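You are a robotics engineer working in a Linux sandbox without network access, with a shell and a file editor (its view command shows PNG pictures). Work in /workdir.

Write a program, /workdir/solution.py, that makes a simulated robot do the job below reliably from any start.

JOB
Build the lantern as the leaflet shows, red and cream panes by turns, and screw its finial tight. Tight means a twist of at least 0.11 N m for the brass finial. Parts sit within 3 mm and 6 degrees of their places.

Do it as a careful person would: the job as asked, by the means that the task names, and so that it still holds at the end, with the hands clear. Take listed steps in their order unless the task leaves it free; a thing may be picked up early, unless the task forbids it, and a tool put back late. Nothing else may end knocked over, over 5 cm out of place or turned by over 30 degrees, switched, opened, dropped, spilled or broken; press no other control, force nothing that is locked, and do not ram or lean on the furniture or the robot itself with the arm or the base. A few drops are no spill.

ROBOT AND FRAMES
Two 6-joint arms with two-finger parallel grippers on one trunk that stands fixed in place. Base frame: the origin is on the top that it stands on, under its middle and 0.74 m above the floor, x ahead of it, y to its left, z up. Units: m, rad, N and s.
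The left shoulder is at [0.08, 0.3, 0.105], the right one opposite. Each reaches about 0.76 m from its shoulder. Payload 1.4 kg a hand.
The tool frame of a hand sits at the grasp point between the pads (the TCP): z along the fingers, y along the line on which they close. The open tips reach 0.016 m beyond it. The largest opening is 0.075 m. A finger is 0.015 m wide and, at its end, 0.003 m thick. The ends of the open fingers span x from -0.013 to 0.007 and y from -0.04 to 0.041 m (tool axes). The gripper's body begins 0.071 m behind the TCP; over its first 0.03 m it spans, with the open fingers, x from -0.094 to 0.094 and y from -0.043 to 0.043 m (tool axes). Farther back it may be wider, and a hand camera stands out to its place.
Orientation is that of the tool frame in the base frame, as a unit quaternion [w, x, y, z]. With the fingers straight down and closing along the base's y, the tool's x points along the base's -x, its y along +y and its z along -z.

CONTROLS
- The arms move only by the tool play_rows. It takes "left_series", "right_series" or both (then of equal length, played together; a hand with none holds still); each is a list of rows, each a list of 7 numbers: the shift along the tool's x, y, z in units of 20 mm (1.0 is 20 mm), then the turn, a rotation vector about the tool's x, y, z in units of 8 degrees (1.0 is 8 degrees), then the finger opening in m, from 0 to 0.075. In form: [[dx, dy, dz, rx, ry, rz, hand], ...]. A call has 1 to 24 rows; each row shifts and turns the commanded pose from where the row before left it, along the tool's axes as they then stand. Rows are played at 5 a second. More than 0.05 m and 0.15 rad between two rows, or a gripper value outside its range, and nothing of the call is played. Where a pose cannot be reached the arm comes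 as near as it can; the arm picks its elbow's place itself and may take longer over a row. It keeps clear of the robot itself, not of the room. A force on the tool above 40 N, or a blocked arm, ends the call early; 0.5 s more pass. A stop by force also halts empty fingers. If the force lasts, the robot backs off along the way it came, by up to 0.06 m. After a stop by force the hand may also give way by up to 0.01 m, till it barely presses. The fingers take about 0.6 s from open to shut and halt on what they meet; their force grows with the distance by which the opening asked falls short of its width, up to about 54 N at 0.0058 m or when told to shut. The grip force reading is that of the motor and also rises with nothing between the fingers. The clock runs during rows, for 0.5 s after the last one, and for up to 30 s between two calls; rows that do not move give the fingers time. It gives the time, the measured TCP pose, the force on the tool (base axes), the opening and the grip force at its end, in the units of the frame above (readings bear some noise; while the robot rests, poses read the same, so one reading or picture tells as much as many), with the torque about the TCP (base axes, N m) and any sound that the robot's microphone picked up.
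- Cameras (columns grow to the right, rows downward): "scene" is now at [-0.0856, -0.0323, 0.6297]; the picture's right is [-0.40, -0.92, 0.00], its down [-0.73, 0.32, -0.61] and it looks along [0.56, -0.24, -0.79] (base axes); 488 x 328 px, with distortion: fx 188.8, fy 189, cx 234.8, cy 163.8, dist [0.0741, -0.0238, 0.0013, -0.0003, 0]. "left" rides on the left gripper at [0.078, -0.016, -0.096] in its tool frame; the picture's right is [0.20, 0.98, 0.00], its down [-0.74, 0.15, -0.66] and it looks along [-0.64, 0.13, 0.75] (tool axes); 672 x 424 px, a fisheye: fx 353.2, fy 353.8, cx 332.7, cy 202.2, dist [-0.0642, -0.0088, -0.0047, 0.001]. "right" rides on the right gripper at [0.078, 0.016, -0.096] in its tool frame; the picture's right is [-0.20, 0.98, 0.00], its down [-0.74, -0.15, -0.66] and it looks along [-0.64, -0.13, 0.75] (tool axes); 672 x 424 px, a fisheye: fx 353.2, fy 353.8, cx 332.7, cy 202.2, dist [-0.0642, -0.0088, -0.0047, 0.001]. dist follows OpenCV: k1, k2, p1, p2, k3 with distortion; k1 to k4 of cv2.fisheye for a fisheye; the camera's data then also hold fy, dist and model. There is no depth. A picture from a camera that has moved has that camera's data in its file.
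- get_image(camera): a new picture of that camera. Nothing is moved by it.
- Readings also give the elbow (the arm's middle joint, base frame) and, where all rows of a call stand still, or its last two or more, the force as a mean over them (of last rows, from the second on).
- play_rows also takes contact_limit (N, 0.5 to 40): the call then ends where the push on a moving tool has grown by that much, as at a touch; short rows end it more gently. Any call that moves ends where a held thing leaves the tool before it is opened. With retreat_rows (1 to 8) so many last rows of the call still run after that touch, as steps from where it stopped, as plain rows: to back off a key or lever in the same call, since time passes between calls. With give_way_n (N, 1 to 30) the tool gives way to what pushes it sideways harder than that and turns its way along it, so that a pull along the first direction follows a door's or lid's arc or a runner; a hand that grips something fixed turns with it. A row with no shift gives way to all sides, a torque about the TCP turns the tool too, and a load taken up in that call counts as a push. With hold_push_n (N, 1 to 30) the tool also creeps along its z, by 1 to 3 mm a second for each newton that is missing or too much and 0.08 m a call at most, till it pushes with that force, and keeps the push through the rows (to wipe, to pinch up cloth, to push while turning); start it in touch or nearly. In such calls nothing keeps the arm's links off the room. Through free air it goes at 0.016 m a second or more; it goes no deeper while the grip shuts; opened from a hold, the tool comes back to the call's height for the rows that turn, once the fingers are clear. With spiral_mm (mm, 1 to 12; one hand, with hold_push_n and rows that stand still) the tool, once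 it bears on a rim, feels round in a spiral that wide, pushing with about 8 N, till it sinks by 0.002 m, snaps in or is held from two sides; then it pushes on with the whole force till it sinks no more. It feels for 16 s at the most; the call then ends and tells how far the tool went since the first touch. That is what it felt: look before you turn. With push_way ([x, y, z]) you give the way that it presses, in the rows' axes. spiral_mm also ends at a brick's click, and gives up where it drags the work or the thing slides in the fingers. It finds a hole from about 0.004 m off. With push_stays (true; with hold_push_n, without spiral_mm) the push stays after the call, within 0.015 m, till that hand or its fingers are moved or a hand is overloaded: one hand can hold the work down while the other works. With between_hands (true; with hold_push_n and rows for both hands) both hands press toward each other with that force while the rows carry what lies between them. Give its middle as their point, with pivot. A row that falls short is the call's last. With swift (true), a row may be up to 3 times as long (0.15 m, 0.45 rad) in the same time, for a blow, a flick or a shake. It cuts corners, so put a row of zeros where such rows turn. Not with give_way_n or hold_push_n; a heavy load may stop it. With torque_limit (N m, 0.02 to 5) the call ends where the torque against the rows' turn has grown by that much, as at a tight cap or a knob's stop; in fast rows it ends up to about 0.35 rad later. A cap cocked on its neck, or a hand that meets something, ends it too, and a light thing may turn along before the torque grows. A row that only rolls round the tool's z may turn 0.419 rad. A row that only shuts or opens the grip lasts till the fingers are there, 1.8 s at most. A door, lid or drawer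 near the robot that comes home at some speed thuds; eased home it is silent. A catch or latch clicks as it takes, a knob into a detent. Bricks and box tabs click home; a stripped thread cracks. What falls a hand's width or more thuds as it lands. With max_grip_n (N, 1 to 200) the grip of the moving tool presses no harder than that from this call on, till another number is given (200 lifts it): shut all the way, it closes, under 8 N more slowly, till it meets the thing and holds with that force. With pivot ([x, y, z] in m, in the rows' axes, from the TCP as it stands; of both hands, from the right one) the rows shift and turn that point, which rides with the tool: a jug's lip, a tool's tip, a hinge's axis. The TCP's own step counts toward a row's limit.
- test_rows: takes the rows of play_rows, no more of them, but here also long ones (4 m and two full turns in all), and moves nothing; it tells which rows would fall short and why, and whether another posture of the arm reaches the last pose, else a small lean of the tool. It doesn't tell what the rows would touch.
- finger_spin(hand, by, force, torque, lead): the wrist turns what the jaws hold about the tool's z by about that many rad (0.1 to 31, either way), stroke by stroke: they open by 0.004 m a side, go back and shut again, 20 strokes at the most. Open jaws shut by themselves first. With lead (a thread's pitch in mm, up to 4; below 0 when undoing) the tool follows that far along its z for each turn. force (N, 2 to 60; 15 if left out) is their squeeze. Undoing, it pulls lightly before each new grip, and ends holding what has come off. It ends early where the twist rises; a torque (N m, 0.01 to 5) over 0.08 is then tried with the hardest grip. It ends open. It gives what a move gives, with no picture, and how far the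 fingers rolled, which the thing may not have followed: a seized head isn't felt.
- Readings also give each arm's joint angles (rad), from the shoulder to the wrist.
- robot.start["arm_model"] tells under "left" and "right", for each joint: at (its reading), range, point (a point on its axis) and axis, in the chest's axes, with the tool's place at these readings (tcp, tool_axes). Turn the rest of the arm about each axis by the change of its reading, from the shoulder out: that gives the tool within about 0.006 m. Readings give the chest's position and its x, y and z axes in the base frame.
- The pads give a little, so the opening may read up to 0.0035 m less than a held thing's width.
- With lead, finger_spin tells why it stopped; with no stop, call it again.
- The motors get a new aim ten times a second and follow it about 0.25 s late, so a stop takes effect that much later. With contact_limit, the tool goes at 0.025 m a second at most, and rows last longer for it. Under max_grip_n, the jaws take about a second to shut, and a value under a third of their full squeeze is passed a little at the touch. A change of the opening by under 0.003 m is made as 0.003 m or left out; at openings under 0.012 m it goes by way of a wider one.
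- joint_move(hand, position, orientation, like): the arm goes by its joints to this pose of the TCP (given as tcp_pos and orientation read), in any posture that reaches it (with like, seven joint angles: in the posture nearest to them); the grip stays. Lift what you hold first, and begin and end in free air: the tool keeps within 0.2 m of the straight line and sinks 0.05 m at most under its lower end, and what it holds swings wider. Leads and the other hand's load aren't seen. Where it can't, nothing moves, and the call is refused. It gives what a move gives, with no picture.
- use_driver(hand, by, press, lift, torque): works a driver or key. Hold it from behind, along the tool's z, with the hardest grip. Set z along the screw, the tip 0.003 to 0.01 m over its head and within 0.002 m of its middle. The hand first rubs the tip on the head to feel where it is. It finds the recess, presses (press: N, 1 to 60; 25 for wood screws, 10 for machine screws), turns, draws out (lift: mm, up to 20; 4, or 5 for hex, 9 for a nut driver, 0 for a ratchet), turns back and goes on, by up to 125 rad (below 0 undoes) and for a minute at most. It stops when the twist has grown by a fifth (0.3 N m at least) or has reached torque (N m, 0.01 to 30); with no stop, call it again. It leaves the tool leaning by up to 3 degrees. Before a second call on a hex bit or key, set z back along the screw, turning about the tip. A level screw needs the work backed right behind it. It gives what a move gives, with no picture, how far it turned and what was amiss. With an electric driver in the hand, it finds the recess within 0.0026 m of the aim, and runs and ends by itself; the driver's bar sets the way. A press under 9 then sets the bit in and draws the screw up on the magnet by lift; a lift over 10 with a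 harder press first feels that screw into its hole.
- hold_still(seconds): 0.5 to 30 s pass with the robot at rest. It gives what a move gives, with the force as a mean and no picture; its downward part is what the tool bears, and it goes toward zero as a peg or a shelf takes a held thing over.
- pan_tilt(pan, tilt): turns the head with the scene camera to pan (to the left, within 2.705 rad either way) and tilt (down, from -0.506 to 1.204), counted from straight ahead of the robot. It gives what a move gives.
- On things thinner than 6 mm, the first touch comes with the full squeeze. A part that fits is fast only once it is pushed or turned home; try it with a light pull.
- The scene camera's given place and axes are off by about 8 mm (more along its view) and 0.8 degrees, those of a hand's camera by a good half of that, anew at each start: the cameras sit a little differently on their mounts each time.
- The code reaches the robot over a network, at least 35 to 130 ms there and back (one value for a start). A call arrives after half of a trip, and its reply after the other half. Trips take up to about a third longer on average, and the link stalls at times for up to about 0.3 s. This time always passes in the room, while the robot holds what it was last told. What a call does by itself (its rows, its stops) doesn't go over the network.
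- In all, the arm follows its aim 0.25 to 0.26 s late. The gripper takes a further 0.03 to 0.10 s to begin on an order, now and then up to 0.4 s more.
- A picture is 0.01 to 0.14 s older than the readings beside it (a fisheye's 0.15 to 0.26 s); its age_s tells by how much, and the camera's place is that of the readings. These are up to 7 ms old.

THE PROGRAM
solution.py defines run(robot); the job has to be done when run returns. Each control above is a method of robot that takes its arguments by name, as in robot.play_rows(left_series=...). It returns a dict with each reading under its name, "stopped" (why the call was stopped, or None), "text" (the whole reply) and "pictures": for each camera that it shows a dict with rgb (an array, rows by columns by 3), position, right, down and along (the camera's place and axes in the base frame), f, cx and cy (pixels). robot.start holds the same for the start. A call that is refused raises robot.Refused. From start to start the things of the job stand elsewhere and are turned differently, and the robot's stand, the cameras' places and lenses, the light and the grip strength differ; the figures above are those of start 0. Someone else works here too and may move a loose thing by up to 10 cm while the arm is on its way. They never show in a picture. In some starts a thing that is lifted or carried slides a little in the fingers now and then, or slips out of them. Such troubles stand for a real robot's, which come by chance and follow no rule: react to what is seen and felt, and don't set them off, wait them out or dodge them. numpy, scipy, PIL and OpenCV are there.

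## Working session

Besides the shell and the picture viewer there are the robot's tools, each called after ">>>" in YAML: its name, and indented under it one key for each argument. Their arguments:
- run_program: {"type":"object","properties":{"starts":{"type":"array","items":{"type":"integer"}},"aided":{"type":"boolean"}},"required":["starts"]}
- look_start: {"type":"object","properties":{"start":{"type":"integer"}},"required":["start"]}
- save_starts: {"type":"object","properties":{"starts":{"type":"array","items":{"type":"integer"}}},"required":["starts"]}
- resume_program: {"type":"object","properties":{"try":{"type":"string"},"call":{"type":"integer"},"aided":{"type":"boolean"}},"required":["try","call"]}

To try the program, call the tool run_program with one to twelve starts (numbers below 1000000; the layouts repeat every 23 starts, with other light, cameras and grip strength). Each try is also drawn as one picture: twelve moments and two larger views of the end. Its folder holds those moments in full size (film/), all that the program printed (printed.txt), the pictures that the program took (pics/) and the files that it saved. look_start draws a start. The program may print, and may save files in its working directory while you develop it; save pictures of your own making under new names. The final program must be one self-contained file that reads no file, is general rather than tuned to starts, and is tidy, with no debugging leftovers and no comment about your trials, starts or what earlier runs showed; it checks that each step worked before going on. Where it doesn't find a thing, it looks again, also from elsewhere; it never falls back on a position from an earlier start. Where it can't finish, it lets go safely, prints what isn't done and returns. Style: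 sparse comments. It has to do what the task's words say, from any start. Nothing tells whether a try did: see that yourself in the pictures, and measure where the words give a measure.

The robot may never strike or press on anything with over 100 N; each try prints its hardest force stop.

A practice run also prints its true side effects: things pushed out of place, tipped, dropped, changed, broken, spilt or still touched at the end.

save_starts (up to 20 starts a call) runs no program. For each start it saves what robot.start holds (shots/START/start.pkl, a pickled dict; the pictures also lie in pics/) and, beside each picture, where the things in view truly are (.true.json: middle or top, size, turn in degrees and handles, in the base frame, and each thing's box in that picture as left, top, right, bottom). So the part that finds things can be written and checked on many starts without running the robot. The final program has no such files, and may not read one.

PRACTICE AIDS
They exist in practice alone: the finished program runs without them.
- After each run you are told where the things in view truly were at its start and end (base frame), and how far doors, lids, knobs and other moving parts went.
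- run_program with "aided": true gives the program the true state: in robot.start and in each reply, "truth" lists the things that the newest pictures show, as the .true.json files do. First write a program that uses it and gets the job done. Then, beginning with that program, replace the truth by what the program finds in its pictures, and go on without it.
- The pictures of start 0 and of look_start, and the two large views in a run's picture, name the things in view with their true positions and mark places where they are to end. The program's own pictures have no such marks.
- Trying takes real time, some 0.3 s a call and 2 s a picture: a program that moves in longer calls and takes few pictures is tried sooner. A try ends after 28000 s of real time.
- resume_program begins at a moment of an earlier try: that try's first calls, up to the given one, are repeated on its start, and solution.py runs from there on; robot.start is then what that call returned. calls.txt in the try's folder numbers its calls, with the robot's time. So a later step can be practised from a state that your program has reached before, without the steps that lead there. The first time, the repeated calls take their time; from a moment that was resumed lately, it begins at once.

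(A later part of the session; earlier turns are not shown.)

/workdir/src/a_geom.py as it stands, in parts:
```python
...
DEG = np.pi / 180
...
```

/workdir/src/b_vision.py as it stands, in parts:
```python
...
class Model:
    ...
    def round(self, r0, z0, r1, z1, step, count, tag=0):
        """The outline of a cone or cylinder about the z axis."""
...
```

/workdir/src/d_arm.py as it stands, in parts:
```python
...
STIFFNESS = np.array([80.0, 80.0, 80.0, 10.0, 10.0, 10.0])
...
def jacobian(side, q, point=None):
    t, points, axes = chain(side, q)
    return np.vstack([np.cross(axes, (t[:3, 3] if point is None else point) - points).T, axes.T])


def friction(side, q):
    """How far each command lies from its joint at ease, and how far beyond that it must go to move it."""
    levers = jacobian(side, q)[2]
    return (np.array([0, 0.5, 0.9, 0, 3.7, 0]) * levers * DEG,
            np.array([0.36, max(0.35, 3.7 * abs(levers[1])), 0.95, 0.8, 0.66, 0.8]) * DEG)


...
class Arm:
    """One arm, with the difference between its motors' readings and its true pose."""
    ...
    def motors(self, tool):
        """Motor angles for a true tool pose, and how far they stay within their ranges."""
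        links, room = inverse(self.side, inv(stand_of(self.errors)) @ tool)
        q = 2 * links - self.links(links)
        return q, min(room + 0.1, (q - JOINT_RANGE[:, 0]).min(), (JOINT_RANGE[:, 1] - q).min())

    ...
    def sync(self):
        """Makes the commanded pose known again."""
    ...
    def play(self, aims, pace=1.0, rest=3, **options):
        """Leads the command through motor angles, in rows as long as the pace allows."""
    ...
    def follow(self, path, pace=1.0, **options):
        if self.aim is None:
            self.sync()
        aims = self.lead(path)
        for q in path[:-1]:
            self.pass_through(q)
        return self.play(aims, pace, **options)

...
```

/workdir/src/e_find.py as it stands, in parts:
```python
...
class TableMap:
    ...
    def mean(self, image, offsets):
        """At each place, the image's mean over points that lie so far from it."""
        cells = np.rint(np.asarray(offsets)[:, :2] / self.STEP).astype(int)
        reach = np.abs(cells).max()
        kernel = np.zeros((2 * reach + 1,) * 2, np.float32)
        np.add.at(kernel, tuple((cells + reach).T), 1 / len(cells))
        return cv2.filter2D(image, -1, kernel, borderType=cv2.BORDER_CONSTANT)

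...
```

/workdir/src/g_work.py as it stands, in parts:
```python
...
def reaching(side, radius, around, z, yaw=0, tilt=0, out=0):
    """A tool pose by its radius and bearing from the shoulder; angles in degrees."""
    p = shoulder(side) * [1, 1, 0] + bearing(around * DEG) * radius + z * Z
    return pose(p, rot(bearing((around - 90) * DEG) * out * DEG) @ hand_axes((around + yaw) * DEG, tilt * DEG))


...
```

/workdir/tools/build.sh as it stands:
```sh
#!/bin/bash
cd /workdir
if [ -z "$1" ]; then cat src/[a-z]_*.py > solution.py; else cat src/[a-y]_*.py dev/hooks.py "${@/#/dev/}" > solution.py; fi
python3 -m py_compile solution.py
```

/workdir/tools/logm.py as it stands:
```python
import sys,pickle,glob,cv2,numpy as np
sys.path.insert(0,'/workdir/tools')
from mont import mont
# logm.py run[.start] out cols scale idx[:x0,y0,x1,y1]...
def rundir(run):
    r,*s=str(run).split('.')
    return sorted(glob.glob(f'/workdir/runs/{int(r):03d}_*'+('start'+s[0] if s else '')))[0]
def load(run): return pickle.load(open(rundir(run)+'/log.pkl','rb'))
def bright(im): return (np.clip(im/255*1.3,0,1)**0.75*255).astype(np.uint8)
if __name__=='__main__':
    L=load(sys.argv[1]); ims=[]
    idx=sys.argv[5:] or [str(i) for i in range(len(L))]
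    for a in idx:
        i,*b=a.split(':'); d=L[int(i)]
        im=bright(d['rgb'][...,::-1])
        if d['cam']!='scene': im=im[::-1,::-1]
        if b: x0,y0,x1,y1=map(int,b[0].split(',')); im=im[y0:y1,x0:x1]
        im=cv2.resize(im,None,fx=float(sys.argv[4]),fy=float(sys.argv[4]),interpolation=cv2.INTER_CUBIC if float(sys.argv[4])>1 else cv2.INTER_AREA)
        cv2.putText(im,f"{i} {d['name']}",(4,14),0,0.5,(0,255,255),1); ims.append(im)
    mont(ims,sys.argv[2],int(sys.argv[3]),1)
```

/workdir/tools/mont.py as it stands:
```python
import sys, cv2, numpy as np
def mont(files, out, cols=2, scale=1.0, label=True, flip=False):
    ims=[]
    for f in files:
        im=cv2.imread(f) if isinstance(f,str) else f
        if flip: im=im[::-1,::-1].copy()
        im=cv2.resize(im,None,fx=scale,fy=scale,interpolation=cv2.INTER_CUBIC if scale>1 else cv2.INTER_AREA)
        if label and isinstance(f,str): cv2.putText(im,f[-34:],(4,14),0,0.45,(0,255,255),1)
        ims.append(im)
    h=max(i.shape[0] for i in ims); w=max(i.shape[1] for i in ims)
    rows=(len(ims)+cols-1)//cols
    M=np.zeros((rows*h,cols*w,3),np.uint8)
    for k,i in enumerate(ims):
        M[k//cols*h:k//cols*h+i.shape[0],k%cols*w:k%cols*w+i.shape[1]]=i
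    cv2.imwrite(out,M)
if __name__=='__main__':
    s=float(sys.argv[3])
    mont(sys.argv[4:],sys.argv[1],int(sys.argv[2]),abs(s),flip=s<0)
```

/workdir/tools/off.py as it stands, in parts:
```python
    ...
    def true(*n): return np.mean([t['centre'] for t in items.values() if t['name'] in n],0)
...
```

```bash
cd /workdir/tools; cat t25.py; cat > t26.py <<'EOF'
from core import *
R=[r for r in pickle.load(open(rundir(sys.argv[1])+'/rec.pkl','rb')) if r['side']=='right' and float(sys.argv[2])<=r['t']<=float(sys.argv[3])]
f=lambda v,n=2:' '.join('%6.*f'%(n,x) for x in v)
for r in R:
    if r['aim'] is None: continue
    tau=-jacobian('right',r['q']).T@np.r_[r['f'],r['T']]
    print('%6.1f'%r['t'],'q',f(r['q'][1:4]/DEG,1),'| lag',f((r['aim']-r['q'])[:4]/DEG),'| from wrench',f((tau/STIFFNESS/DEG)[:4]),'| diff',f((tau/STIFFNESS-r['aim']+r['q'])[:4]/DEG))
EOF
python3 t26.py 18 170 206;echo; python3 t26.py 18 395 412; echo;  python3 t26.py 18 305 316
```

```text
from core import *
R=[r for r in pickle.load(open(rundir(sys.argv[1])+'/rec.pkl','rb')) if r['side']=='right' and r['aim'] is not None]
grp=[]
for r in R:
    J=jacobian('right',r['q']); off=(J.T@np.r_[r['f'],r['T']]/STIFFNESS+(r['aim']-r['q']))/DEG
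    if not grp or grp[-1][0]!=r['name']: grp.append((r['name'],[]))
    grp[-1][1].append(np.r_[r['t'],off,r['q']/DEG])
for n,g in grp:
    g=np.array(g)[-12:]; print('%-12s t %4.0f n %2d'%(n,g[0,0],len(g)),np.median(g[:,1:7],0).round(2),'sd',g[:,1:7].std(0).round(1),'q',np.median(g[:,7:],0).round())
 171.1 q   13.2   86.4   68.1 | lag   0.11   1.02  -0.24   0.43 | from wrench   0.06   0.14  -0.16  -2.03 | diff  -0.06  -0.87   0.08  -2.45
 173.9 q   14.0   81.1   72.8 | lag   0.12   0.68  -0.53   0.35 | from wrench  -0.02  -0.49  -1.09  -5.32 | diff  -0.14  -1.17  -0.56  -5.67
 177.3 q   29.6   54.2   83.2 | lag   0.15   0.86  -0.27   0.46 | from wrench   0.17  -0.26  -0.56  -3.76 | diff   0.02  -1.13  -0.29  -4.22
 178.7 q   29.1   56.7   81.9 | lag   0.47  -2.00   1.53  -1.60 | from wrench   0.06   0.37   1.00   7.10 | diff  -0.41   2.37  -0.53   8.70
 179.6 q   28.9   57.1   81.1 | lag   0.44   1.23  -0.62  -1.16 | from wrench  -0.01  -0.17  -0.62  -4.88 | diff  -0.45  -1.40   0.01  -3.72
 180.4 q   28.9   56.9   81.3 | lag  -0.10  -0.19   0.81  -0.23 | from wrench  -0.10   0.27   0.25   0.74 | diff  -0.00   0.46  -0.56   0.97
 181.2 q   29.1   56.9   81.2 | lag   0.00   0.83  -0.23   0.11 | from wrench   0.03  -0.55  -1.03  -6.32 | diff   0.03  -1.38  -0.80  -6.43
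 182.0 q   29.2   56.8   81.3 | lag  -0.10  -0.30   0.75  -0.11 | from wrench  -0.05  -0.05  -0.06  -0.22 | diff   0.06   0.25  -0.81  -0.11
 182.8 q   29.2   56.8   81.3 | lag   0.25  -0.19   0.91   0.00 | from wrench   0.21   0.01   0.06   0.67 | diff  -0.04   0.20  -0.85   0.67
 183.6 q   29.2   56.7   81.3 | lag   0.29  -0.19   1.13   0.00 | from wrench   0.10   0.19   0.46   3.08 | diff  -0.19   0.38  -0.66   3.08
 184.4 q   29.2   57.6   81.3 | lag   0.30  -0.19   0.46   0.00 | from wrench  -0.06   0.69   0.99   5.20 | diff  -0.36   0.88   0.52   5.20
 185.2 q   29.1   57.6   81.4 | lag   0.11  -1.47  -0.22  -1.02 | from wrench   0.08  -0.42  -0.43  -1.60 | diff  -0.03   1.05  -0.20  -0.58
 186.1 q   29.1   57.5   81.4 | lag   0.26  -1.78  -0.17  -1.42 | from wrench   0.04  -0.55  -0.43  -0.70 | diff  -0.22   1.22  -0.26   0.72
 186.9 q   29.1   57.5   81.2 | lag   0.36  -2.06  -0.22  -1.56 | from wrench   0.05  -0.45  -0.26   0.07 | diff  -0.31   1.62  -0.04   1.63
 187.7 q   29.0   57.4   80.7 | lag   0.46  -2.23  -0.11  -1.30 | from wrench   0.40  -0.49  -0.14   1.51 | diff  -0.06   1.74  -0.03   2.81
 188.5 q   28.8   57.3   80.7 | lag   0.50  -2.40   0.90   0.00 | from wrench   0.05  -0.14   0.08   1.57 | diff  -0.45   2.26  -0.82   1.57
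 189.3 q   28.5   57.4   80.7 | lag   0.06  -2.27   1.18   0.00 | from wrench   0.06   0.07   0.46   4.04 | diff   0.01   2.34  -0.72   4.04
 190.2 q   28.5   57.6   80.6 | lag   0.11  -0.19   1.32   0.06 | from wrench  -0.00   0.12   0.09   0.19 | diff  -0.12   0.31  -1.23   0.13
 191.3 q   28.5   57.6   80.7 | lag   0.11  -0.19   1.32   0.00 | from wrench   0.10   0.02  -0.04  -0.43 | diff  -0.01   0.21  -1.36  -0.43
 192.3 q   28.6   57.7   81.0 | lag   0.11   0.89  -0.34   0.44 | from wrench   0.23  -0.38  -0.97  -6.64 | diff   0.12  -1.27  -0.63  -7.08
 193.1 q   28.6   56.2   81.3 | lag   0.13  -0.19   0.39  -0.29 | from wrench  -0.39  -0.71  -1.00  -5.08 | diff  -0.52  -0.52  -1.39  -4.79
 193.9 q   29.4   56.0   81.9 | lag   0.11   0.73   0.00   0.44 | from wrench  -0.06  -0.56  -1.18  -7.84 | diff  -0.18  -1.30  -1.18  -8.28
 194.9 q   30.1   55.3   82.8 | lag   0.11   0.40   0.46  -0.19 | from wrench  -0.08  -0.32  -0.77  -5.35 | diff  -0.19  -0.71  -1.24  -5.15
 195.8 q   30.6   53.9   82.9 | lag   0.24   0.60   0.11  -0.11 | from wrench   0.15  -0.20  -0.83  -6.79 | diff  -0.10  -0.80  -0.94  -6.68
 196.7 q   31.2   53.7   83.7 | lag   0.11   0.55   0.01   0.17 | from wrench  -0.11  -0.56  -1.04  -6.45 | diff  -0.23  -1.11  -1.05  -6.62
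 197.5 q   31.2   52.2   83.9 | lag   0.24  -0.19   0.39  -0.17 | from wrench   0.30  -0.44  -0.73  -4.30 | diff   0.05  -0.25  -1.12  -4.13
 198.3 q   31.2   52.2   84.1 | lag   0.11   1.51  -0.22   0.86 | from wrench  -0.03  -0.36  -0.54  -3.01 | diff  -0.15  -1.86  -0.32  -3.87
 199.1 q   32.5   52.3   84.8 | lag   0.00   0.92  -0.34   0.53 | from wrench  -0.01  -0.53  -0.91  -5.56 | diff  -0.01  -1.46  -0.58  -6.08
 199.9 q   32.5   50.9   85.0 | lag   0.13  -1.36   0.18  -0.23 | from wrench   0.21  -0.36  -0.43  -2.00 | diff   0.08   1.00  -0.61  -1.77
 200.9 q   33.1   50.4   85.1 | lag   0.00   0.59   0.24   0.85 | from wrench  -0.25  -0.44  -0.87  -5.67 | diff  -0.25  -1.02  -1.11  -6.52
 201.8 q   33.7   49.6   85.1 | lag   0.11   0.41   0.59   1.34 | from wrench   0.14  -0.42  -1.07  -7.77 | diff   0.02  -0.83  -1.65  -9.11
 202.7 q   33.7   49.4   85.2 | lag   0.00  -0.19   0.01   2.09 | from wrench   0.16  -0.33  -0.45  -2.25 | diff   0.16  -0.13  -0.46  -4.34
 203.5 q   33.7   49.4   85.3 | lag   0.00   1.03  -0.22   2.58 | from wrench   0.05  -0.12  -0.16  -0.58 | diff   0.05  -1.15   0.06  -3.16
 204.5 q   35.1   48.6   84.9 | lag   0.00   0.60   0.59   0.40 | from wrench   0.05   0.30   0.05  -1.26 | diff   0.05  -0.31  -0.54  -1.66
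 205.3 q   35.3   48.7   84.8 | lag   0.11   1.89  -0.33   0.11 | from wrench  -0.06  -0.32  -0.42  -2.30 | diff  -0.17  -2.21  -0.08  -2.42

 395.4 q   27.4   63.2   85.1 | lag  -0.37  -1.95   1.58  -1.09 | from wrench  -0.24   0.42   0.96   6.10 | diff   0.12   2.38  -0.62   7.19
 396.2 q   27.4   63.5   85.3 | lag  -0.50   1.09  -0.52   0.54 | from wrench  -0.21  -0.26  -0.57  -3.37 | diff   0.29  -1.35  -0.04  -3.91
 397.1 q   27.6   63.2   85.4 | lag  -0.42   1.14  -0.89  -0.11 | from wrench  -0.22  -0.32  -0.87  -5.90 | diff   0.20  -1.46   0.02  -5.79
 397.9 q   28.1   62.4   85.5 | lag  -0.11   0.87  -0.31  -0.06 | from wrench  -0.16  -0.75  -1.16  -6.02 | diff  -0.05  -1.62  -0.85  -5.96
 398.8 q   28.1   62.3   85.8 | lag  -0.38   1.03  -0.12   0.60 | from wrench   0.05  -0.08  -0.35  -2.59 | diff   0.43  -1.11  -0.23  -3.19
 399.6 q   28.4   62.4   85.9 | lag   0.00   0.89  -0.35   0.64 | from wrench   0.02  -0.50  -0.87  -4.75 | diff   0.02  -1.39  -0.53  -5.39
 400.4 q   28.4   62.2   86.0 | lag  -0.38  -1.38  -0.06  -0.11 | from wrench   0.09  -0.22  -0.12   0.38 | diff   0.47   1.17  -0.06   0.50
 401.2 q   28.4   62.2   85.9 | lag  -0.38  -0.19  -0.23   0.11 | from wrench  -0.24  -0.39  -0.79  -4.89 | diff   0.14  -0.20  -0.56  -5.01
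 402.0 q   28.4   61.8   86.0 | lag  -0.48  -0.19   0.17   0.56 | from wrench  -0.34  -0.54  -0.79  -3.85 | diff   0.15  -0.35  -0.96  -4.41
 402.8 q   28.4   61.8   85.9 | lag  -0.47   1.01  -0.23   0.92 | from wrench  -0.09  -0.33  -0.52  -2.64 | diff   0.38  -1.34  -0.29  -3.56
 403.6 q   28.8   61.7   86.0 | lag  -0.11   0.79  -0.12   1.10 | from wrench  -0.32  -0.56  -1.04  -5.93 | diff  -0.21  -1.35  -0.92  -7.03
 404.4 q   28.8   61.5   86.1 | lag   0.00  -1.36  -0.00   1.28 | from wrench   0.09  -0.47  -0.44  -0.96 | diff   0.09   0.89  -0.43  -2.25
 405.3 q   28.8   61.5   86.1 | lag  -0.39  -0.19  -0.23   1.61 | from wrench  -0.03  -0.17  -0.17  -0.35 | diff   0.35   0.02   0.06  -1.96
 406.1 q   28.9   61.5   86.1 | lag  -0.35  -0.25  -0.23   1.78 | from wrench  -0.09   0.29   0.60   3.99 | diff   0.26   0.54   0.83   2.21
 406.9 q   28.8   61.5   86.1 | lag  -0.11  -0.13  -0.23   1.78 | from wrench   0.09   0.16   0.23   1.42 | diff   0.20   0.29   0.47  -0.35
 407.9 q   28.8   61.5   86.1 | lag  -0.11  -0.13  -0.23   1.78 | from wrench   0.07   0.09   0.30   2.38 | diff   0.18   0.23   0.54   0.61
 408.9 q   28.8   61.4   86.2 | lag   0.12  -1.38  -0.17   1.72 | from wrench   0.18  -0.03   0.46   4.60 | diff   0.06   1.35   0.64   2.89
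 409.7 q   28.8   61.5   86.1 | lag   0.11  -0.19  -0.29   1.78 | from wrench   0.19  -0.07   0.26   3.07 | diff   0.07   0.12   0.54   1.30
 410.5 q   28.8   61.5   86.2 | lag   0.00  -1.38  -0.23   1.72 | from wrench   0.02  -0.43  -0.05   2.31 | diff   0.02   0.94   0.18   0.60
 411.4 q   28.6   61.4   86.1 | lag   0.00  -1.31  -0.17   1.78 | from wrench   0.04   0.18   0.84   6.86 | diff   0.04   1.49   1.01   5.09

 307.2 q  -12.7   87.1   74.9 | lag   1.23  14.23   5.38   0.38 | from wrench  -0.02  -0.13   0.13   1.80 | diff  -1.25 -14.36  -5.24   1.42
 309.1 q    1.2   91.1   74.8 | lag   0.25   0.31   1.37   0.44 | from wrench   0.08   0.18   0.23   0.67 | diff  -0.17  -0.13  -1.14   0.23
 310.7 q    1.1   92.1   74.0 | lag   0.10  -1.45   1.41  -1.29 | from wrench   0.05   0.04   0.67   4.41 | diff  -0.05   1.49  -0.74   5.70
 311.6 q    1.0   92.3   73.7 | lag   0.00   1.06  -0.46  -1.17 | from wrench  -0.29  -0.18  -0.44  -2.03 | diff  -0.29  -1.25   0.02  -0.86
 312.6 q    1.1   92.3   73.7 | lag   0.00   0.95  -0.46  -1.17 | from wrench   0.15  -0.18  -0.50  -2.70 | diff   0.15  -1.13  -0.03  -1.53
 313.6 q    1.8   92.3   73.5 | lag  -0.05   0.60  -0.23  -1.13 | from wrench  -0.08  -0.47  -0.81  -2.92 | diff  -0.03  -1.07  -0.57  -1.79
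 314.4 q    2.8   92.3   73.5 | lag   0.00   0.41  -0.23   0.00 | from wrench   0.04  -0.33  -0.70  -2.75 | diff   0.04  -0.74  -0.47  -2.75
 315.3 q    3.5   92.3   73.4 | lag   0.00   0.76  -0.23   0.11 | from wrench  -0.04  -0.41  -0.77  -2.86 | diff  -0.04  -1.17  -0.54  -2.98
```

```bash
cd /workdir; grep -n "17[5-9]\.[0-9] s" runs/018_start0/calls.txt; python3 - <<'EOF'
import pickle,numpy as np
R=pickle.load(open('/workdir/runs/018_start0/rec.pkl','rb'))
r=[r for r in R if abs(r['t']-177.3)<.05][0]; print(repr(r['aim'].tolist()))
EOF
cat > dev/e10.py <<'EOF'
import os
AIM=None
def loops(a,tag,js=(1,2,3)):
    base=a.aim.copy(); out=[]
    for j in js:
        res=[]
        for way,n in ((-1,12),(1,20),(-1,20),(1,12)):
            lags=[]
            for k in range(n):
                aim=a.aim.copy(); aim[j]+=way*.25*DEG; q0=a.q[j]; before=(aim[j]-q0)/DEG
                a.play([aim],rest=0)
                if abs(a.q[j]-q0)>.08*DEG: lags.append((before,(a.aim[j]-a.q[j])/DEG))
            res.append(np.mean(lags[1:],0) if len(lags)>1 else [np.nan]*2)
        res=np.array(res); out.append('J%d after- %.2f %.2f after+ %.2f %.2f centre %.2f'%(j+1,res[0,1],res[2,1],res[1,1],res[3,1],(res[1,1]+res[2,1])/2))
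    print(tag,'q',(a.q/DEG).round(1),'ease',(friction('right',a.q)[0]/DEG).round(2)[1:4]); print('   '+'\n   '.join(out))
def probe(robot):
    print(os.path.exists('/workdir/runs/018_start0/state.pkl'),os.getcwd())
    a=Arm(robot,'right'); a.opening=0
    a.aim=np.array(AIM)
    aim=a.aim.copy(); aim[1]-=7*DEG; a.play([aim])
    loops(a,'no sync')
    keep=a.aim.copy(); a.sync(); a.play([keep]); loops(a,'synced')
    for r in (.2,.3,.42):
        a.follow([a.motors(reaching('right',r,0,.22,0,20))[0]]); loops(a,'r %.2f'%r)
EOF
```

```text
102:102 177.3 s play_rows
103:103 177.4 s get_image
104:104 178.7 s play_rows
105:105 179.6 s play_rows
[0.4926878872071526, 0.5320659502088797, 0.9413220625556928, 1.4600402303494582, 1.5698208396415834, 0.06029087666952623]
```

```bash
cd /workdir; sed -i 's/^AIM=None/AIM=[0.4926878872071526, 0.5320659502088797, 0.9413220625556928, 1.4600402303494582, 1.5698208396415834, 0.06029087666952623]/' dev/e10.py; tools/build.sh e10.py
```

```text
(no output)
```

>>> resume_program:
  try: "018_start0"
  call: 102
  aided: true

```text
start 0: the program ran to its end; ended at 983 s after 966 calls; force stops 0; side effects: ln post5 is still touched; picture: runs/019_start0/film.png
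truly, at the start (base frame, m): lantern base middle [0.372, -0.174, 0.016], turned 179.0 degrees; electric candle middle [0.133, -0.448, 0.033], turned -54.0 degrees; lantern post middle [0.207, 0.069, 0.075], turned -90.0 degrees; red silk pane middle [0.227, -0.382, 0.069], turned -90.0 degrees; lantern post middle [0.207, 0.023, 0.075], turned -90.0 degrees; cream silk pane middle [0.362, -0.382, 0.069], turned -90.0 degrees; lantern post middle [0.207, -0.023, 0.075], turned -90.0 degrees; red silk pane middle [0.272, -0.382, 0.069], turned -90.0 degrees; lantern post middle [0.253, 0.069, 0.075], turned -90.0 degrees; cream silk pane middle [0.407, -0.382, 0.069], turned -90.0 degrees; lantern post middle [0.253, 0.023, 0.075], turned -90.0 degrees; red silk pane middle [0.317, -0.382, 0.069], turned -90.0 degrees; lantern post middle [0.253, -0.023, 0.075], turned -90.0 degrees; cream silk pane middle [0.452, -0.382, 0.069], turned -90.0 degrees; lantern roof middle [0.37, 0.024, 0.034], turned -95.0 degrees; brass finial middle [0.34, -0.464, 0.012], turned -85.0 degrees
truly, at the end (base frame, m): lantern base middle [0.372, -0.174, 0.016], turned 179.0 degrees; electric candle middle [0.371, -0.175, 0.051], turned 65.0 degrees; lantern post middle [0.207, 0.069, 0.075], turned -90.0 degrees; lantern post middle [0.207, 0.023, 0.075], turned -90.0 degrees; cream silk pane middle [0.362, -0.382, 0.069], turned -90.0 degrees; lantern post middle [0.444, -0.176, 0.092], turned -151.0 degrees; red silk pane middle [0.272, -0.382, 0.069], turned -90.0 degrees; lantern post middle [0.253, 0.069, 0.075], turned -90.0 degrees; cream silk pane middle [0.407, -0.382, 0.069], turned -90.0 degrees; lantern post middle [0.253, 0.023, 0.075], turned -90.0 degrees;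 red silk pane middle [0.317, -0.382, 0.069], turned -90.0 degrees; lantern post middle [0.515, -0.305, 0.156], turned -165.0 degrees; cream silk pane middle [0.452, -0.382, 0.069], turned -90.0 degrees; lantern roof middle [0.37, 0.024, 0.034], turned -95.0 degrees; brass finial middle [0.34, -0.464, 0.012], turned -85.0 degrees; lantern leaflet middle [0.632, -0.193, 0.133], turned -89.0 degrees
True /workdir/runs/019_start0
no sync q [28.1 23.8 53.4 83.2 89.5  3.2] ease [-0.19 -0.24 -0.  ]
   J2 after- -1.67 -1.93 after+ 0.76 0.41 centre -0.59
   J3 after- 0.36 0.67 after+ 1.10 1.85 centre 0.89
   J4 after- -1.29 -1.39 after+ 0.47 0.14 centre -0.46
synced q [28.2 23.4 54.  82.8 89.7  3.3] ease [-0.19 -0.24 -0.  ]
   J2 after- -1.65 -1.53 after+ 1.12 0.76 centre -0.21
   J3 after- -0.63 -0.18 after+ 0.22 0.33 centre 0.02
   J4 after- -0.85 -0.79 after+ 0.68 0.78 centre -0.06
r 0.20 q [ -0.2 -20.7  99.2  79.4  90.4  -0.7] ease [-0.09 -0.25 -0.  ]
   J2 after- -0.44 -0.82 after+ 0.49 0.38 centre -0.17
   J3 after- -1.23 -1.11 after+ 0.71 0.78 centre -0.20
   J4 after- -1.03 -0.96 after+ 0.86 1.05 centre -0.05
r 0.30 q [ 0.3  1.5 80.6 75.8 89.6  0.5] ease [-0.15 -0.26 -0.  ]
   J2 after- -1.28 -0.97 after+ 0.81 0.69 centre -0.08
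   J3 after- -1.38 -0.84 after+ 0.94 0.63 centre 0.05
   J4 after- -1.00 -0.88 after+ 1.10 0.78 centre 0.11
r 0.42 q [-0.3 34.9 36.9 83.7 90.4 -0.5] ease [-0.21 -0.25 -0.  ]
   J2 after- -1.47 -1.29 after+ 0.64 1.05 centre -0.33
   J3 after- -0.24 0.10 after+ -0.16 -0.12 centre -0.03
   J4 after- 2.35 1.32 after+ 2.80 1.16 centre 2.06
```

```bash
cd /workdir/tools; python3 rec.py 19 820 990 | cut -c1-130 | awk 'NR%2==0' | head -110; python3 - <<'EOF'
import pickle
R=pickle.load(open('/workdir/runs/019_start0/rec.pkl','rb'))
for a,b in zip(R,R[1:]):
    if b['t']-a['t']>1.2 or b['extra']: print(a['t'],b['t'],b['extra'])
EOF
```

```text
 822.5  q    0.0   34.4   36.5   83.9   90.1   -0.1 | lag  -0.36   0.26  -0.25   4.01   0.53  -0.69 | p  504.2 -299.2  221.5 F  -3
 824.1  q    0.0   34.6   37.1   84.0   90.1   -0.1 | lag  -0.36  -0.47  -0.88   3.90   0.53  -0.69 | p  503.1 -299.2  216.9 F  -1
 826.0  q    0.0   34.4   36.4   84.0   90.1   -0.1 | lag  -0.36  -0.74  -0.13   3.90   0.53  -0.69 | p  504.0 -299.2  221.5 F  -1
 827.8  q   -0.1   34.5   35.4   84.0   90.1   -0.1 | lag  -0.25  -1.36   0.84   3.90   0.53  -0.69 | p  505.7 -300.1  225.4 F   2
 829.5  q   -0.1   34.4   35.5   84.0   90.1   -0.1 | lag  -0.25  -1.74   0.73   3.90   0.53  -0.69 | p  505.4 -300.1  225.5 F   2
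 831.1  q   -0.1   34.0   36.3   84.1   90.1   -0.1 | lag  -0.25  -1.84  -0.08   3.78   0.53  -0.69 | p  502.8 -300.1  224.5 F  -0
 832.8  q    0.0   33.1   36.6   84.2   90.3   -0.1 | lag  -0.36  -1.48  -0.36   3.67   0.36  -0.69 | p  500.1 -300.4  229.3 F  -1
 834.4  q   -0.1   33.1   36.5   84.2   90.3   -0.1 | lag  -0.25  -0.98  -0.25   3.67   0.36  -0.69 | p  500.2 -300.6  229.8 F   0
 836.0  q   -0.1   33.2   36.8   84.2   90.3   -0.1 | lag  -0.25  -0.54  -0.53   3.67   0.36  -0.69 | p  499.9 -300.6  228.2 F   2
 837.8  q   -0.1   33.1   36.7   84.1   90.3   -0.3 | lag  -0.25   0.02  -0.48   3.78   0.36  -0.51 | p  500.1 -300.7  229.0 F  -2
 839.5  q   -0.1   33.1   36.8   84.0   90.3   -0.3 | lag  -0.25   0.52  -0.53   3.90   0.36  -0.51 | p  500.3 -300.7  228.9 F  -2
 841.1  q   -0.1   33.3   36.9   83.8   90.3   -0.3 | lag  -0.25   0.85  -0.65   4.07   0.36  -0.51 | p  501.1 -300.7  227.7 F  -5
 842.9  q   -0.1   33.7   36.9   83.9   90.3   -0.3 | lag  -0.25   0.94  -0.65   4.01   0.36  -0.51 | p  501.8 -300.7  224.8 F  -3
 844.6  q   -0.1   34.4   36.8   83.9   90.4   -0.3 | lag  -0.25   0.76  -0.53   4.01   0.25  -0.51 | p  503.4 -301.1  220.1 F  -2
 846.2  q   -0.2   34.8   36.7   84.0   90.3   -0.3 | lag  -0.19   0.86  -0.48   3.90   0.36  -0.51 | p  504.0 -301.3  217.3 F   1
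 847.8  q   -0.1   34.7   37.0   83.8   90.4   -0.3 | lag  -0.25   1.41  -0.76   4.07   0.25  -0.51 | p  504.0 -301.4  216.5 F  -2
 849.7  q   -0.2   36.3   36.3   83.8   90.4   -0.3 | lag  -0.19   0.31  -0.08   4.07   0.25  -0.51 | p  508.3 -301.5  207.9 F   1
 851.3  q   -0.2   36.2   36.3   83.7   90.3   -0.3 | lag  -0.19  -0.08  -0.08   4.18   0.36  -0.51 | p  508.5 -301.3  208.4 F  -1
 852.9  q   -0.2   36.1   36.6   83.8   90.3   -0.3 | lag  -0.19  -0.46  -0.36   4.07   0.36  -0.51 | p  507.6 -301.3  207.9 F  -2
 854.5  q   -0.2   36.1   36.5   83.8   90.3   -0.3 | lag  -0.19  -0.96  -0.25   4.07   0.36  -0.51 | p  507.9 -301.3  208.3 F  -2
 856.4  q   -0.1   36.2   35.7   83.9   90.4   -0.3 | lag  -0.25  -1.58   0.55   4.01   0.25  -0.51 | p  509.2 -301.4  211.3 F   0
 858.1  q   -0.1   36.1   36.0   83.9   90.4   -0.3 | lag  -0.25  -1.96   0.27   4.01   0.25  -0.51 | p  508.6 -301.4  210.7 F   1
 859.8  q   -0.2   35.1   36.7   84.0   90.3   -0.3 | lag  -0.19  -1.49  -0.48   3.90   0.36  -0.51 | p  505.0 -301.4  214.2 F  -1
 861.4  q   -0.2   35.1   35.9   84.0   90.4   -0.4 | lag  -0.19  -1.99   0.33   3.90   0.25  -0.40 | p  506.3 -301.6  217.9 F   1
 863.2  q   -0.2   34.0   36.9   84.1   90.3   -0.4 | lag  -0.19  -1.34  -0.65   3.78   0.36  -0.40 | p  501.9 -301.4  221.8 F   1
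 864.9  q   -0.2   34.0   36.3   84.2   90.4   -0.3 | lag  -0.19  -1.84  -0.08   3.67   0.25  -0.51 | p  502.4 -301.6  224.3 F   3
 866.6  q   -0.2   33.9   35.7   84.2   90.3   -0.4 | lag  -0.19  -2.29   0.55   3.67   0.36  -0.40 | p  503.3 -301.4  227.9 F   4
 868.2  q   -0.2   33.6   35.9   84.2   90.4   -0.4 | lag  -0.19  -1.44   0.33   3.67   0.25  -0.40 | p  502.2 -301.6  229.2 F   3
 869.9  q   -0.3   33.6   36.4   84.1   90.3   -0.4 | lag  -0.07  -0.94  -0.13   3.78   0.36  -0.40 | p  501.8 -302.3  227.1 F   1
 871.5  q   -0.2   33.6   36.4   84.2   90.3   -0.4 | lag  -0.19  -0.44  -0.13   3.67   0.36  -0.40 | p  501.5 -302.1  227.1 F   2
 873.1  q   -0.2   33.5   36.9   84.0   90.3   -0.4 | lag  -0.19   0.12  -0.65   3.90   0.36  -0.40 | p  501.2 -302.1  225.2 F  -2
 874.8  q   -0.2   33.6   36.7   84.1   90.4   -0.4 | lag  -0.19   0.56  -0.48   3.78   0.25  -0.40 | p  501.3 -302.3  225.5 F   2
 876.4  q   -0.2   33.5   36.9   83.9   90.4   -0.4 | lag  -0.19   1.12  -0.65   4.01   0.25  -0.40 | p  501.4 -302.3  225.4 F  -2
 878.1  q   -0.2   33.7   36.6   83.9   90.4   -0.4 | lag  -0.19   0.94  -0.86   4.01   0.25  -0.40 | p  502.2 -302.3  225.9 F  -3
 879.7  q   -0.2   34.3   35.2   83.8   90.4   -0.4 | lag  -0.19   0.31   0.07   4.07   0.25  -0.40 | p  506.2 -302.3  228.2 F   1
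 881.3  q   -0.2   34.1   35.6   83.6   90.4   -0.4 | lag  -0.19   0.54  -0.83   4.30   0.25  -0.40 | p  506.1 -302.3  227.8 F  -5
 882.9  q   -0.3   34.2   34.5   83.6   90.3   -0.4 | lag  -0.07   0.43  -0.24   4.30   0.36  -0.40 | p  507.8 -302.3  232.3 F  -3
 884.7  q   -0.2   34.1   34.6   83.6   90.4   -0.4 | lag  -0.19   0.54  -0.86   4.30   0.25  -0.40 | p  507.5 -302.3  232.4 F  -4
 886.4  q   -0.2   34.3   32.7   83.2   90.4   -0.4 | lag  -0.19   0.31   0.53   4.70   0.25  -0.40 | p  512.3 -302.3  240.9 F  -4
 888.2  q   -0.2   34.8   33.8   83.6   90.4   -0.4 | lag  -0.19  -0.14  -0.05   4.30   0.25  -0.40 | p  510.6 -302.3  231.9 F   0
 890.1  q   -0.2   34.9   34.3   83.6   90.4   -0.4 | lag  -0.19  -0.26  -0.07   4.30   0.25  -0.40 | p  509.9 -302.3  228.5 F  -1
 891.9  q   -0.2   35.0   35.0   83.8   90.4   -0.4 | lag  -0.19  -0.37  -0.26   4.07   0.25  -0.40 | p  508.2 -302.3  224.0 F   1
 893.5  q   -0.3   35.0   34.7   83.8   90.4   -0.4 | lag  -0.07  -0.37   0.53   4.07   0.25  -0.40 | p  508.7 -302.5  225.3 F   2
 895.2  q   -0.2   35.0   36.0   83.9   90.4   -0.4 | lag  -0.19  -0.37  -0.23   4.01   0.25  -0.40 | p  506.5 -302.3  219.2 F  -2
 896.9  q   -0.2   35.1   36.5   83.9   90.4   -0.4 | lag  -0.19  -0.49  -0.25   4.01   0.25  -0.40 | p  505.7 -302.3  216.0 F  -1
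 898.5  q   -0.2   35.1   36.7   83.9   90.4   -0.4 | lag  -0.19  -0.49   0.02   4.01   0.25  -0.40 | p  505.3 -302.3  214.9 F  -1
 900.1  q   -0.2   35.2   37.2   84.1   90.4   -0.4 | lag  -0.19  -0.55   0.07   3.78   0.25  -0.40 | p  503.8 -302.3  211.7 F   1
 901.7  q   -0.2   35.2   38.2   84.1   90.4   -0.4 | lag  -0.19  -0.55  -0.47   3.78   0.25  -0.40 | p  501.9 -302.3  206.9 F  -1
 903.4  q   -0.3   35.4   38.4   84.3   90.4   -0.4 | lag  -0.07  -0.77  -0.14   3.61   0.25  -0.40 | p  501.3 -302.5  204.8 F   4
 905.0  q   -0.3   35.1   37.5   84.0   90.4   -0.4 | lag  -0.07  -0.49   0.28   3.90   0.25  -0.40 | p  503.3 -302.5  210.5 F  -3
 906.6  q   -0.3   35.1   37.3   84.0   90.4   -0.4 | lag  -0.07  -0.49  -0.05   3.90   0.25  -0.40 | p  503.7 -302.5  211.4 F  -2
 908.2  q   -0.3   35.0   36.7   83.9   90.4   -0.4 | lag  -0.07  -0.37   0.02   4.01   0.25  -0.40 | p  504.9 -302.5  214.9 F  -4
 909.9  q   -0.3   35.1   36.5   83.9   90.4   -0.4 | lag  -0.07  -0.49  -0.25   4.01   0.25  -0.40 | p  505.5 -302.5  215.4 F  -1
 911.6  q   -0.2   34.9   36.2   83.8   90.4   -0.4 | lag  -0.19  -0.26  -0.46   4.07   0.25  -0.40 | p  505.8 -302.3  218.2 F  -4
 913.2  q   -0.2   35.0   34.5   83.8   90.4   -0.4 | lag  -0.19  -0.37   0.76   4.07   0.25  -0.40 | p  508.8 -302.3  225.8 F   1
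 914.9  q   -0.3   34.8   34.9   83.6   90.4   -0.4 | lag  -0.07  -0.14  -0.14   4.30   0.25  -0.40 | p  508.6 -302.5  225.8 F  -2
 916.5  q   -0.3   34.8   33.8   83.6   90.4   -0.4 | lag  -0.07  -0.14   0.45   4.30   0.25  -0.40 | p  510.3 -302.5  231.0 F  -1
 918.1  q   -0.2   34.7   33.4   83.6   90.4   -0.4 | lag  -0.19  -0.09   0.35   4.30   0.25  -0.40 | p  510.9 -302.3  233.6 F   1
 919.7  q   -0.1   34.7   33.7   83.5   90.4   -0.4 | lag  -0.25  -0.09  -0.44   4.41   0.25  -0.40 | p  510.9 -302.2  232.5 F   0
 921.4  q   -0.2   34.7   34.6   83.6   90.4   -0.4 | lag  -0.19  -0.09  -0.86   4.30   0.25  -0.40 | p  509.2 -302.3  228.0 F  -2
 923.0  q   -0.2   34.8   34.8   83.6   90.4   -0.4 | lag  -0.19  -0.14  -0.53   4.30   0.25  -0.40 | p  509.0 -302.3  226.9 F  -3
 924.6  q   -0.3   34.9   34.6   83.7   90.4   -0.4 | lag  -0.07  -0.26   0.14   4.18   0.25  -0.40 | p  509.1 -302.5  226.9 F  -1
 926.3  q   -0.3   35.1   35.5   83.9   90.4   -0.4 | lag  -0.07  -0.49  -0.27   4.01   0.25  -0.40 | p  507.5 -302.5  220.8 F   3
 927.9  q   -0.2   35.0   35.2   83.9   90.4   -0.4 | lag  -0.19  -0.37   0.57   4.01   0.25  -0.40 | p  507.8 -302.3  222.9 F   3
 929.5  q   -0.2   35.1   35.6   83.9   90.4   -0.4 | lag  -0.19  -0.49   0.67   4.01   0.25  -0.40 | p  507.3 -302.3  220.3 F   2
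 931.2  q   -0.2   34.9   34.8   83.7   90.4   -0.4 | lag  -0.19  -0.26   1.47   3.68   0.25  -0.40 | p  508.7 -302.3  225.4 F  -2
 933.0  q   -0.2   34.8   35.7   83.5   90.4   -0.4 | lag  -0.19  -0.14   0.55   3.41   0.25  -0.40 | p  507.9 -302.3  222.1 F  -5
 934.6  q   -0.2   35.0   35.8   83.7   90.5   -0.4 | lag  -0.19  -0.37   0.44   2.68   0.13  -0.40 | p  507.4 -302.6  220.1 F  -1
 936.4  q   -0.2   34.9   36.0   83.6   90.5   -0.4 | lag  -0.19  -0.26   0.27   2.30   0.13  -0.40 | p  507.2 -302.6  220.0 F  -2
 938.0  q   -0.3   35.1   36.6   83.8   90.4   -0.4 | lag  -0.07  -0.49  -0.36   1.57   0.25  -0.40 | p  505.8 -302.6  215.5 F  -2
 939.6  q   -0.2   35.2   36.2   83.8   90.4   -0.4 | lag  -0.19  -0.55   0.04   1.07   0.25  -0.40 | p  506.5 -302.5  216.9 F   2
 941.3  q   -0.2   34.9   34.6   83.6   90.5   -0.4 | lag  -0.19  -0.26   1.64   1.80   0.13  -0.40 | p  509.4 -302.7  226.2 F  -2
 943.0  q   -0.2   35.0   36.4   83.7   90.4   -0.4 | lag  -0.19  -0.37  -0.13   2.18   0.25  -0.40 | p  506.4 -302.5  217.2 F  -2
 944.6  q   -0.3   35.0   36.4   83.7   90.4   -0.4 | lag  -0.07  -0.37  -0.13   2.68   0.25  -0.40 | p  506.4 -302.6  217.2 F  -2
 946.2  q   -0.2   35.2   36.2   83.9   90.5   -0.4 | lag  -0.19  -0.55   0.04   3.01   0.13  -0.40 | p  506.4 -302.6  217.0 F   3
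 948.0  q   -0.2   35.2   36.4   84.0   90.5   -0.4 | lag  -0.19  -0.55  -0.13   3.40   0.13  -0.40 | p  505.6 -302.6  216.0 F   3
 949.6  q   -0.3   35.2   36.3   84.0   90.5   -0.5 | lag  -0.07  -0.55  -0.08   3.90   0.13  -0.28 | p  505.7 -302.9  216.3 F   4
 951.2  q   -0.3   35.2   36.3   84.0   90.5   -0.5 | lag  -0.07  -0.55  -0.08   3.90   0.13  -0.28 | p  505.7 -302.9  216.3 F   3
 952.9  q   -0.3   35.2   36.4   84.0   90.5   -0.5 | lag  -0.07  -0.55  -0.13   3.90   0.13  -0.28 | p  505.6 -302.9  216.0 F   4
 954.6  q   -0.3   35.2   36.4   84.0   90.5   -0.5 | lag  -0.07  -0.55  -0.13   3.90   0.13  -0.28 | p  505.6 -302.9  216.0 F   3
 956.2  q   -0.3   35.2   36.4   84.0   90.5   -0.5 | lag  -0.07  -0.55  -0.13   3.90   0.13  -0.28 | p  505.6 -302.9  216.0 F   3
 957.9  q   -0.3   34.8   35.6   83.6   90.5   -0.5 | lag  -0.07  -0.14   0.67   3.80   0.13  -0.28 | p  507.5 -302.9  222.3 F  -4
 959.6  q   -0.3   35.0   35.8   83.8   90.5   -0.5 | lag  -0.07  -0.37   0.44   3.07   0.13  -0.28 | p  507.0 -302.9  220.0 F   0
 961.2  q   -0.3   35.0   35.9   83.7   90.5   -0.4 | lag  -0.07  -0.37   0.33   2.68   0.13  -0.40 | p  507.1 -302.9  219.6 F  -2
 962.9  q   -0.3   35.0   37.1   83.8   90.4   -0.5 | lag  -0.07  -0.37  -0.88   2.07   0.25  -0.28 | p  504.6 -302.7  213.6 F  -3
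 964.5  q   -0.3   35.0   35.4   83.7   90.5   -0.4 | lag  -0.07  -0.37   0.84   1.68   0.13  -0.40 | p  507.8 -302.9  221.6 F   1
 966.1  q   -0.2   34.9   36.7   83.7   90.5   -0.4 | lag  -0.19  -0.26  -0.48   1.18   0.13  -0.40 | p  505.5 -302.7  216.2 F  -4
 967.8  q   -0.2   35.0   36.5   83.7   90.5   -0.4 | lag  -0.19  -0.37  -0.25   0.68   0.13  -0.40 | p  506.0 -302.7  216.6 F  -0
 969.4  q   -0.3   35.0   37.2   83.4   90.4   -0.4 | lag  -0.07  -0.37  -0.93   0.47   0.25  -0.40 | p  506.0 -302.7  213.2 F  -2
 971.0  q   -0.3   35.2   35.7   83.7   90.5   -0.4 | lag  -0.07  -0.55   0.55  -0.32   0.13  -0.40 | p  508.0 -302.9  219.2 F   3
 972.7  q   -0.2   34.9   35.7   83.3   90.5   -0.4 | lag  -0.19  -0.26   0.55  -0.42   0.13  -0.40 | p  508.8 -302.7  221.2 F  -2
 974.6  q   -0.2   34.9   38.1   82.8   90.5   -0.4 | lag  -0.19  -0.26  -1.85   0.60   0.13  -0.40 | p  506.7 -302.7  210.5 F  -1
 976.2  q   -0.3   35.2   36.7   83.1   90.5   -0.5 | lag  -0.07  -0.55  -0.48   0.81   0.13  -0.28 | p  508.8 -302.9  215.3 F   4
 977.8  q   -0.2   35.1   37.1   83.4   90.5   -0.5 | lag  -0.19  -0.49  -0.88   0.97   0.13  -0.28 | p  506.6 -302.7  213.4 F  -1
 979.6  q   -0.2   35.1   36.9   83.8   90.4   -0.4 | lag  -0.19  -0.49  -0.65   1.07   0.25  -0.40 | p  505.3 -302.5  214.0 F   2
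 981.3  q   -0.2   34.9   37.0   83.7   90.5   -0.5 | lag  -0.19  -0.26  -0.76   1.68   0.13  -0.28 | p  505.2 -302.7  214.7 F  -3
 982.9  q   -0.3   34.9   36.9   83.7   90.4   -0.5 | lag  -0.07  -0.26  -0.65   2.18   0.25  -0.28 | p  505.3 -302.7  215.3 F  -3
177.3 178.9 []
339.3 340.7 []
500.8 503.4 []
660.8 662.6 []
820.5 822.5 []
```

```bash
cd /workdir/tools; cat logm.py; cat > t27.py <<'EOF'
from core import *
import os
for d in sorted(os.listdir('/workdir/runs')):
    fn=f'/workdir/runs/{d}/rec.pkl'
    if not os.path.exists(fn): continue
    R=[r for r in pickle.load(open(fn,'rb')) if r['side']=='right' and r['aim'] is not None]
    L=pickle.load(open(f'/workdir/runs/{d}/log.pkl','rb')); e=[x['errors'] for x in L if 'errors' in x]
    R=[r for r in R if r['q'][3]>80*DEG and r['aim'][3]>84.5*DEG]
    print(d,'off',(e[-1][:6]/DEG).round(1) if e else None,'sag',(e[-1][21:25]/DEG).round(1) if e and len(e[-1])>24 else None)
    seen=set()
    for r in sorted(R,key=lambda r:-r['q'][3]):
        k=round(r['q'][1:4].sum()/DEG/4)
        if k in seen: continue
        seen.add(k); print('    q',(r['q']/DEG).round(1),'aim4 %.1f pitch %.1f lever %.3f'%(r['aim'][3]/DEG,r['q'][1:4].sum()/DEG,-jacobian('right',r['q'])[2,3]))
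EOF
python3 t27.py; python3 - <<'EOF'
import json,glob,numpy as np
for s in (0,2,3,5,7,8,11,14,15,16,17,24,27):
    it={}
    for f in glob.glob(f'/workdir/shots/{s}/pics/*.true.json'):
        d=json.load(open(f)); d=d if isinstance(d,list) else d.get('things',d)
        for t in d: it.setdefault(t['name'],[]).append(t)
    o=[]
    for n in ('lantern base','lantern roof','electric candle','brass finial'):
        if n in it:
            c=np.array(it[n][0]['centre']); o.append('%s (%.3f %.3f) r%.2f b%4.0f'%(n.split()[1],c[0],c[1],np.hypot(c[0]-.06,c[1]+.3),np.degrees(np.arctan2(c[1]+.3,c[0]-.06))))
    p=[t['centre'] for t in it.get('red silk pane',[])]
    print('%2d'%s,' | '.join(o),'panes y',p[0][1] if p else None)
EOF
```

```text
import sys,pickle,glob,cv2,numpy as np
sys.path.insert(0,'/workdir/tools')
from mont import mont
# logm.py run[.start] out cols scale idx[:x0,y0,x1,y1]...
def rundir(run):
    r,*s=str(run).split('.')
    return sorted(glob.glob(f'/workdir/runs/{int(r):03d}_*'+('start'+s[0] if s else '')))[0]
def load(run): return pickle.load(open(rundir(run)+'/log.pkl','rb'))
def bright(im): return (np.clip(im/255*1.3,0,1)**0.75*255).astype(np.uint8)
if __name__=='__main__':
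    L=load(sys.argv[1]); ims=[]
    idx=sys.argv[5:] or [str(i) for i in range(len(L))]
    for a in idx:
        i,*b=a.split(':'); d=L[int(i)]
        im=bright(d['rgb'][...,::-1])
        if d['cam']!='scene': im=im[::-1,::-1]
        if b: x0,y0,x1,y1=map(int,b[0].split(',')); im=im[y0:y1,x0:x1]
        im=cv2.resize(im,None,fx=float(sys.argv[4]),fy=float(sys.argv[4]),interpolation=cv2.INTER_CUBIC if float(sys.argv[4])>1 else cv2.INTER_AREA)
        cv2.putText(im,f"{i} {d['name']}",(4,14),0,0.5,(0,255,255),1); ims.append(im)
    mont(ims,sys.argv[2],int(sys.argv[3]),1)
 0 base (0.372 -0.174) r0.34 b  22 | roof (0.370 0.024) r0.45 b  46 | candle (0.133 -0.448) r0.17 b -64 | finial (0.340 -0.464) r0.32 b -30 panes y -0.382
 2 base (0.409 -0.203) r0.36 b  16 | roof (0.399 0.027) r0.47 b  44 | candle (0.261 -0.203) r0.22 b  26 | finial (0.412 -0.493) r0.40 b -29 panes y -0.382
 3 base (0.348 -0.185) r0.31 b  22 | roof (0.378 0.026) r0.46 b  46 | candle (0.206 -0.153) r0.21 b  45 | finial (0.383 -0.504) r0.38 b -32 panes y -0.382
 5 base (0.269 -0.208) r0.23 b  24 | roof (0.406 0.029) r0.48 b  44 | candle (0.419 -0.281) r0.36 b   3 | finial (0.396 -0.481) r0.38 b -28 panes y -0.382
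 7 base (0.360 -0.206) r0.31 b  17 | roof (0.365 0.031) r0.45 b  47 | candle (0.148 -0.435) r0.16 b -57 | finial (0.277 -0.491) r0.29 b -41 panes y -0.382
 8 base (0.386 -0.192) r0.34 b  18 | roof (0.414 0.037) r0.49 b  44 | candle (0.177 -0.303) r0.12 b  -1 | finial (0.237 -0.494) r0.26 b -48 panes y -0.382
11 base (0.232 -0.317) r0.17 b  -6 | roof (0.401 -0.091) r0.40 b  32 | candle (0.437 -0.590) r0.48 b -38 | finial (0.241 -0.577) r0.33 b -57 panes y -0.482
14 base (0.279 -0.198) r0.24 b  25 | roof (0.394 0.023) r0.46 b  44 | candle (0.438 -0.482) r0.42 b -26 | finial (0.276 -0.492) r0.29 b -42 panes y -0.382
15 base (0.258 -0.394) r0.22 b -25 | roof (0.354 -0.147) r0.33 b  27 | candle (0.075 -0.446) r0.15 b -84 | finial (0.382 -0.618) r0.45 b -45 panes y -0.532
16 base (0.395 -0.203) r0.35 b  16 | roof (0.392 0.031) r0.47 b  45 | candle (0.263 -0.476) r0.27 b -41 | finial (0.410 -0.501) r0.40 b -30 panes y -0.382
17 base (0.249 -0.163) r0.23 b  36 | roof (0.398 0.068) r0.50 b  47 | candle (0.462 -0.433) r0.42 b -18 | finial (0.337 -0.423) r0.30 b -24 panes y -0.332
24 base (0.351 -0.182) r0.31 b  22 | roof (0.379 0.028) r0.46 b  46 | candle (0.135 -0.446) r0.16 b -63 | finial (0.432 -0.474) r0.41 b -25 panes y -0.382
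27 base (0.397 -0.191) r0.35 b  18 | roof (0.409 0.035) r0.48 b  44 | candle (0.177 -0.232) r0.14 b  30 | finial (0.366 -0.474) r0.35 b -30 panes y -0.382Traceback (most recent call last):
  File "/workdir/tools/t27.py", line 6, in <module>
    R=[r for r in pickle.load(open(fn,'rb')) if r['side']=='right' and r['aim'] is not None]
                                                ~^^^^^^^^
KeyError: 'side'
```

```bash
cd /workdir/tools; sed -i "s/if r\['side'\]=='right' and r\['aim'\] is not None\]/if r.get('side')=='right' and r.get('aim') is not None]/" t27.py; python3 t27.py 2>&1 | cut -c1-150
```

```text
Traceback (most recent call last):
  File "/workdir/tools/t27.py", line 7, in <module>
    L=pickle.load(open(f'/workdir/runs/{d}/log.pkl','rb')); e=[x['errors'] for x in L if 'errors' in x]
                  ~~~~^^^^^^^^^^^^^^^^^^^^^^^^^^^^^^^^^^^
FileNotFoundError: [Errno 2] No such file or directory: '/workdir/runs/008_start0/log.pkl'
```

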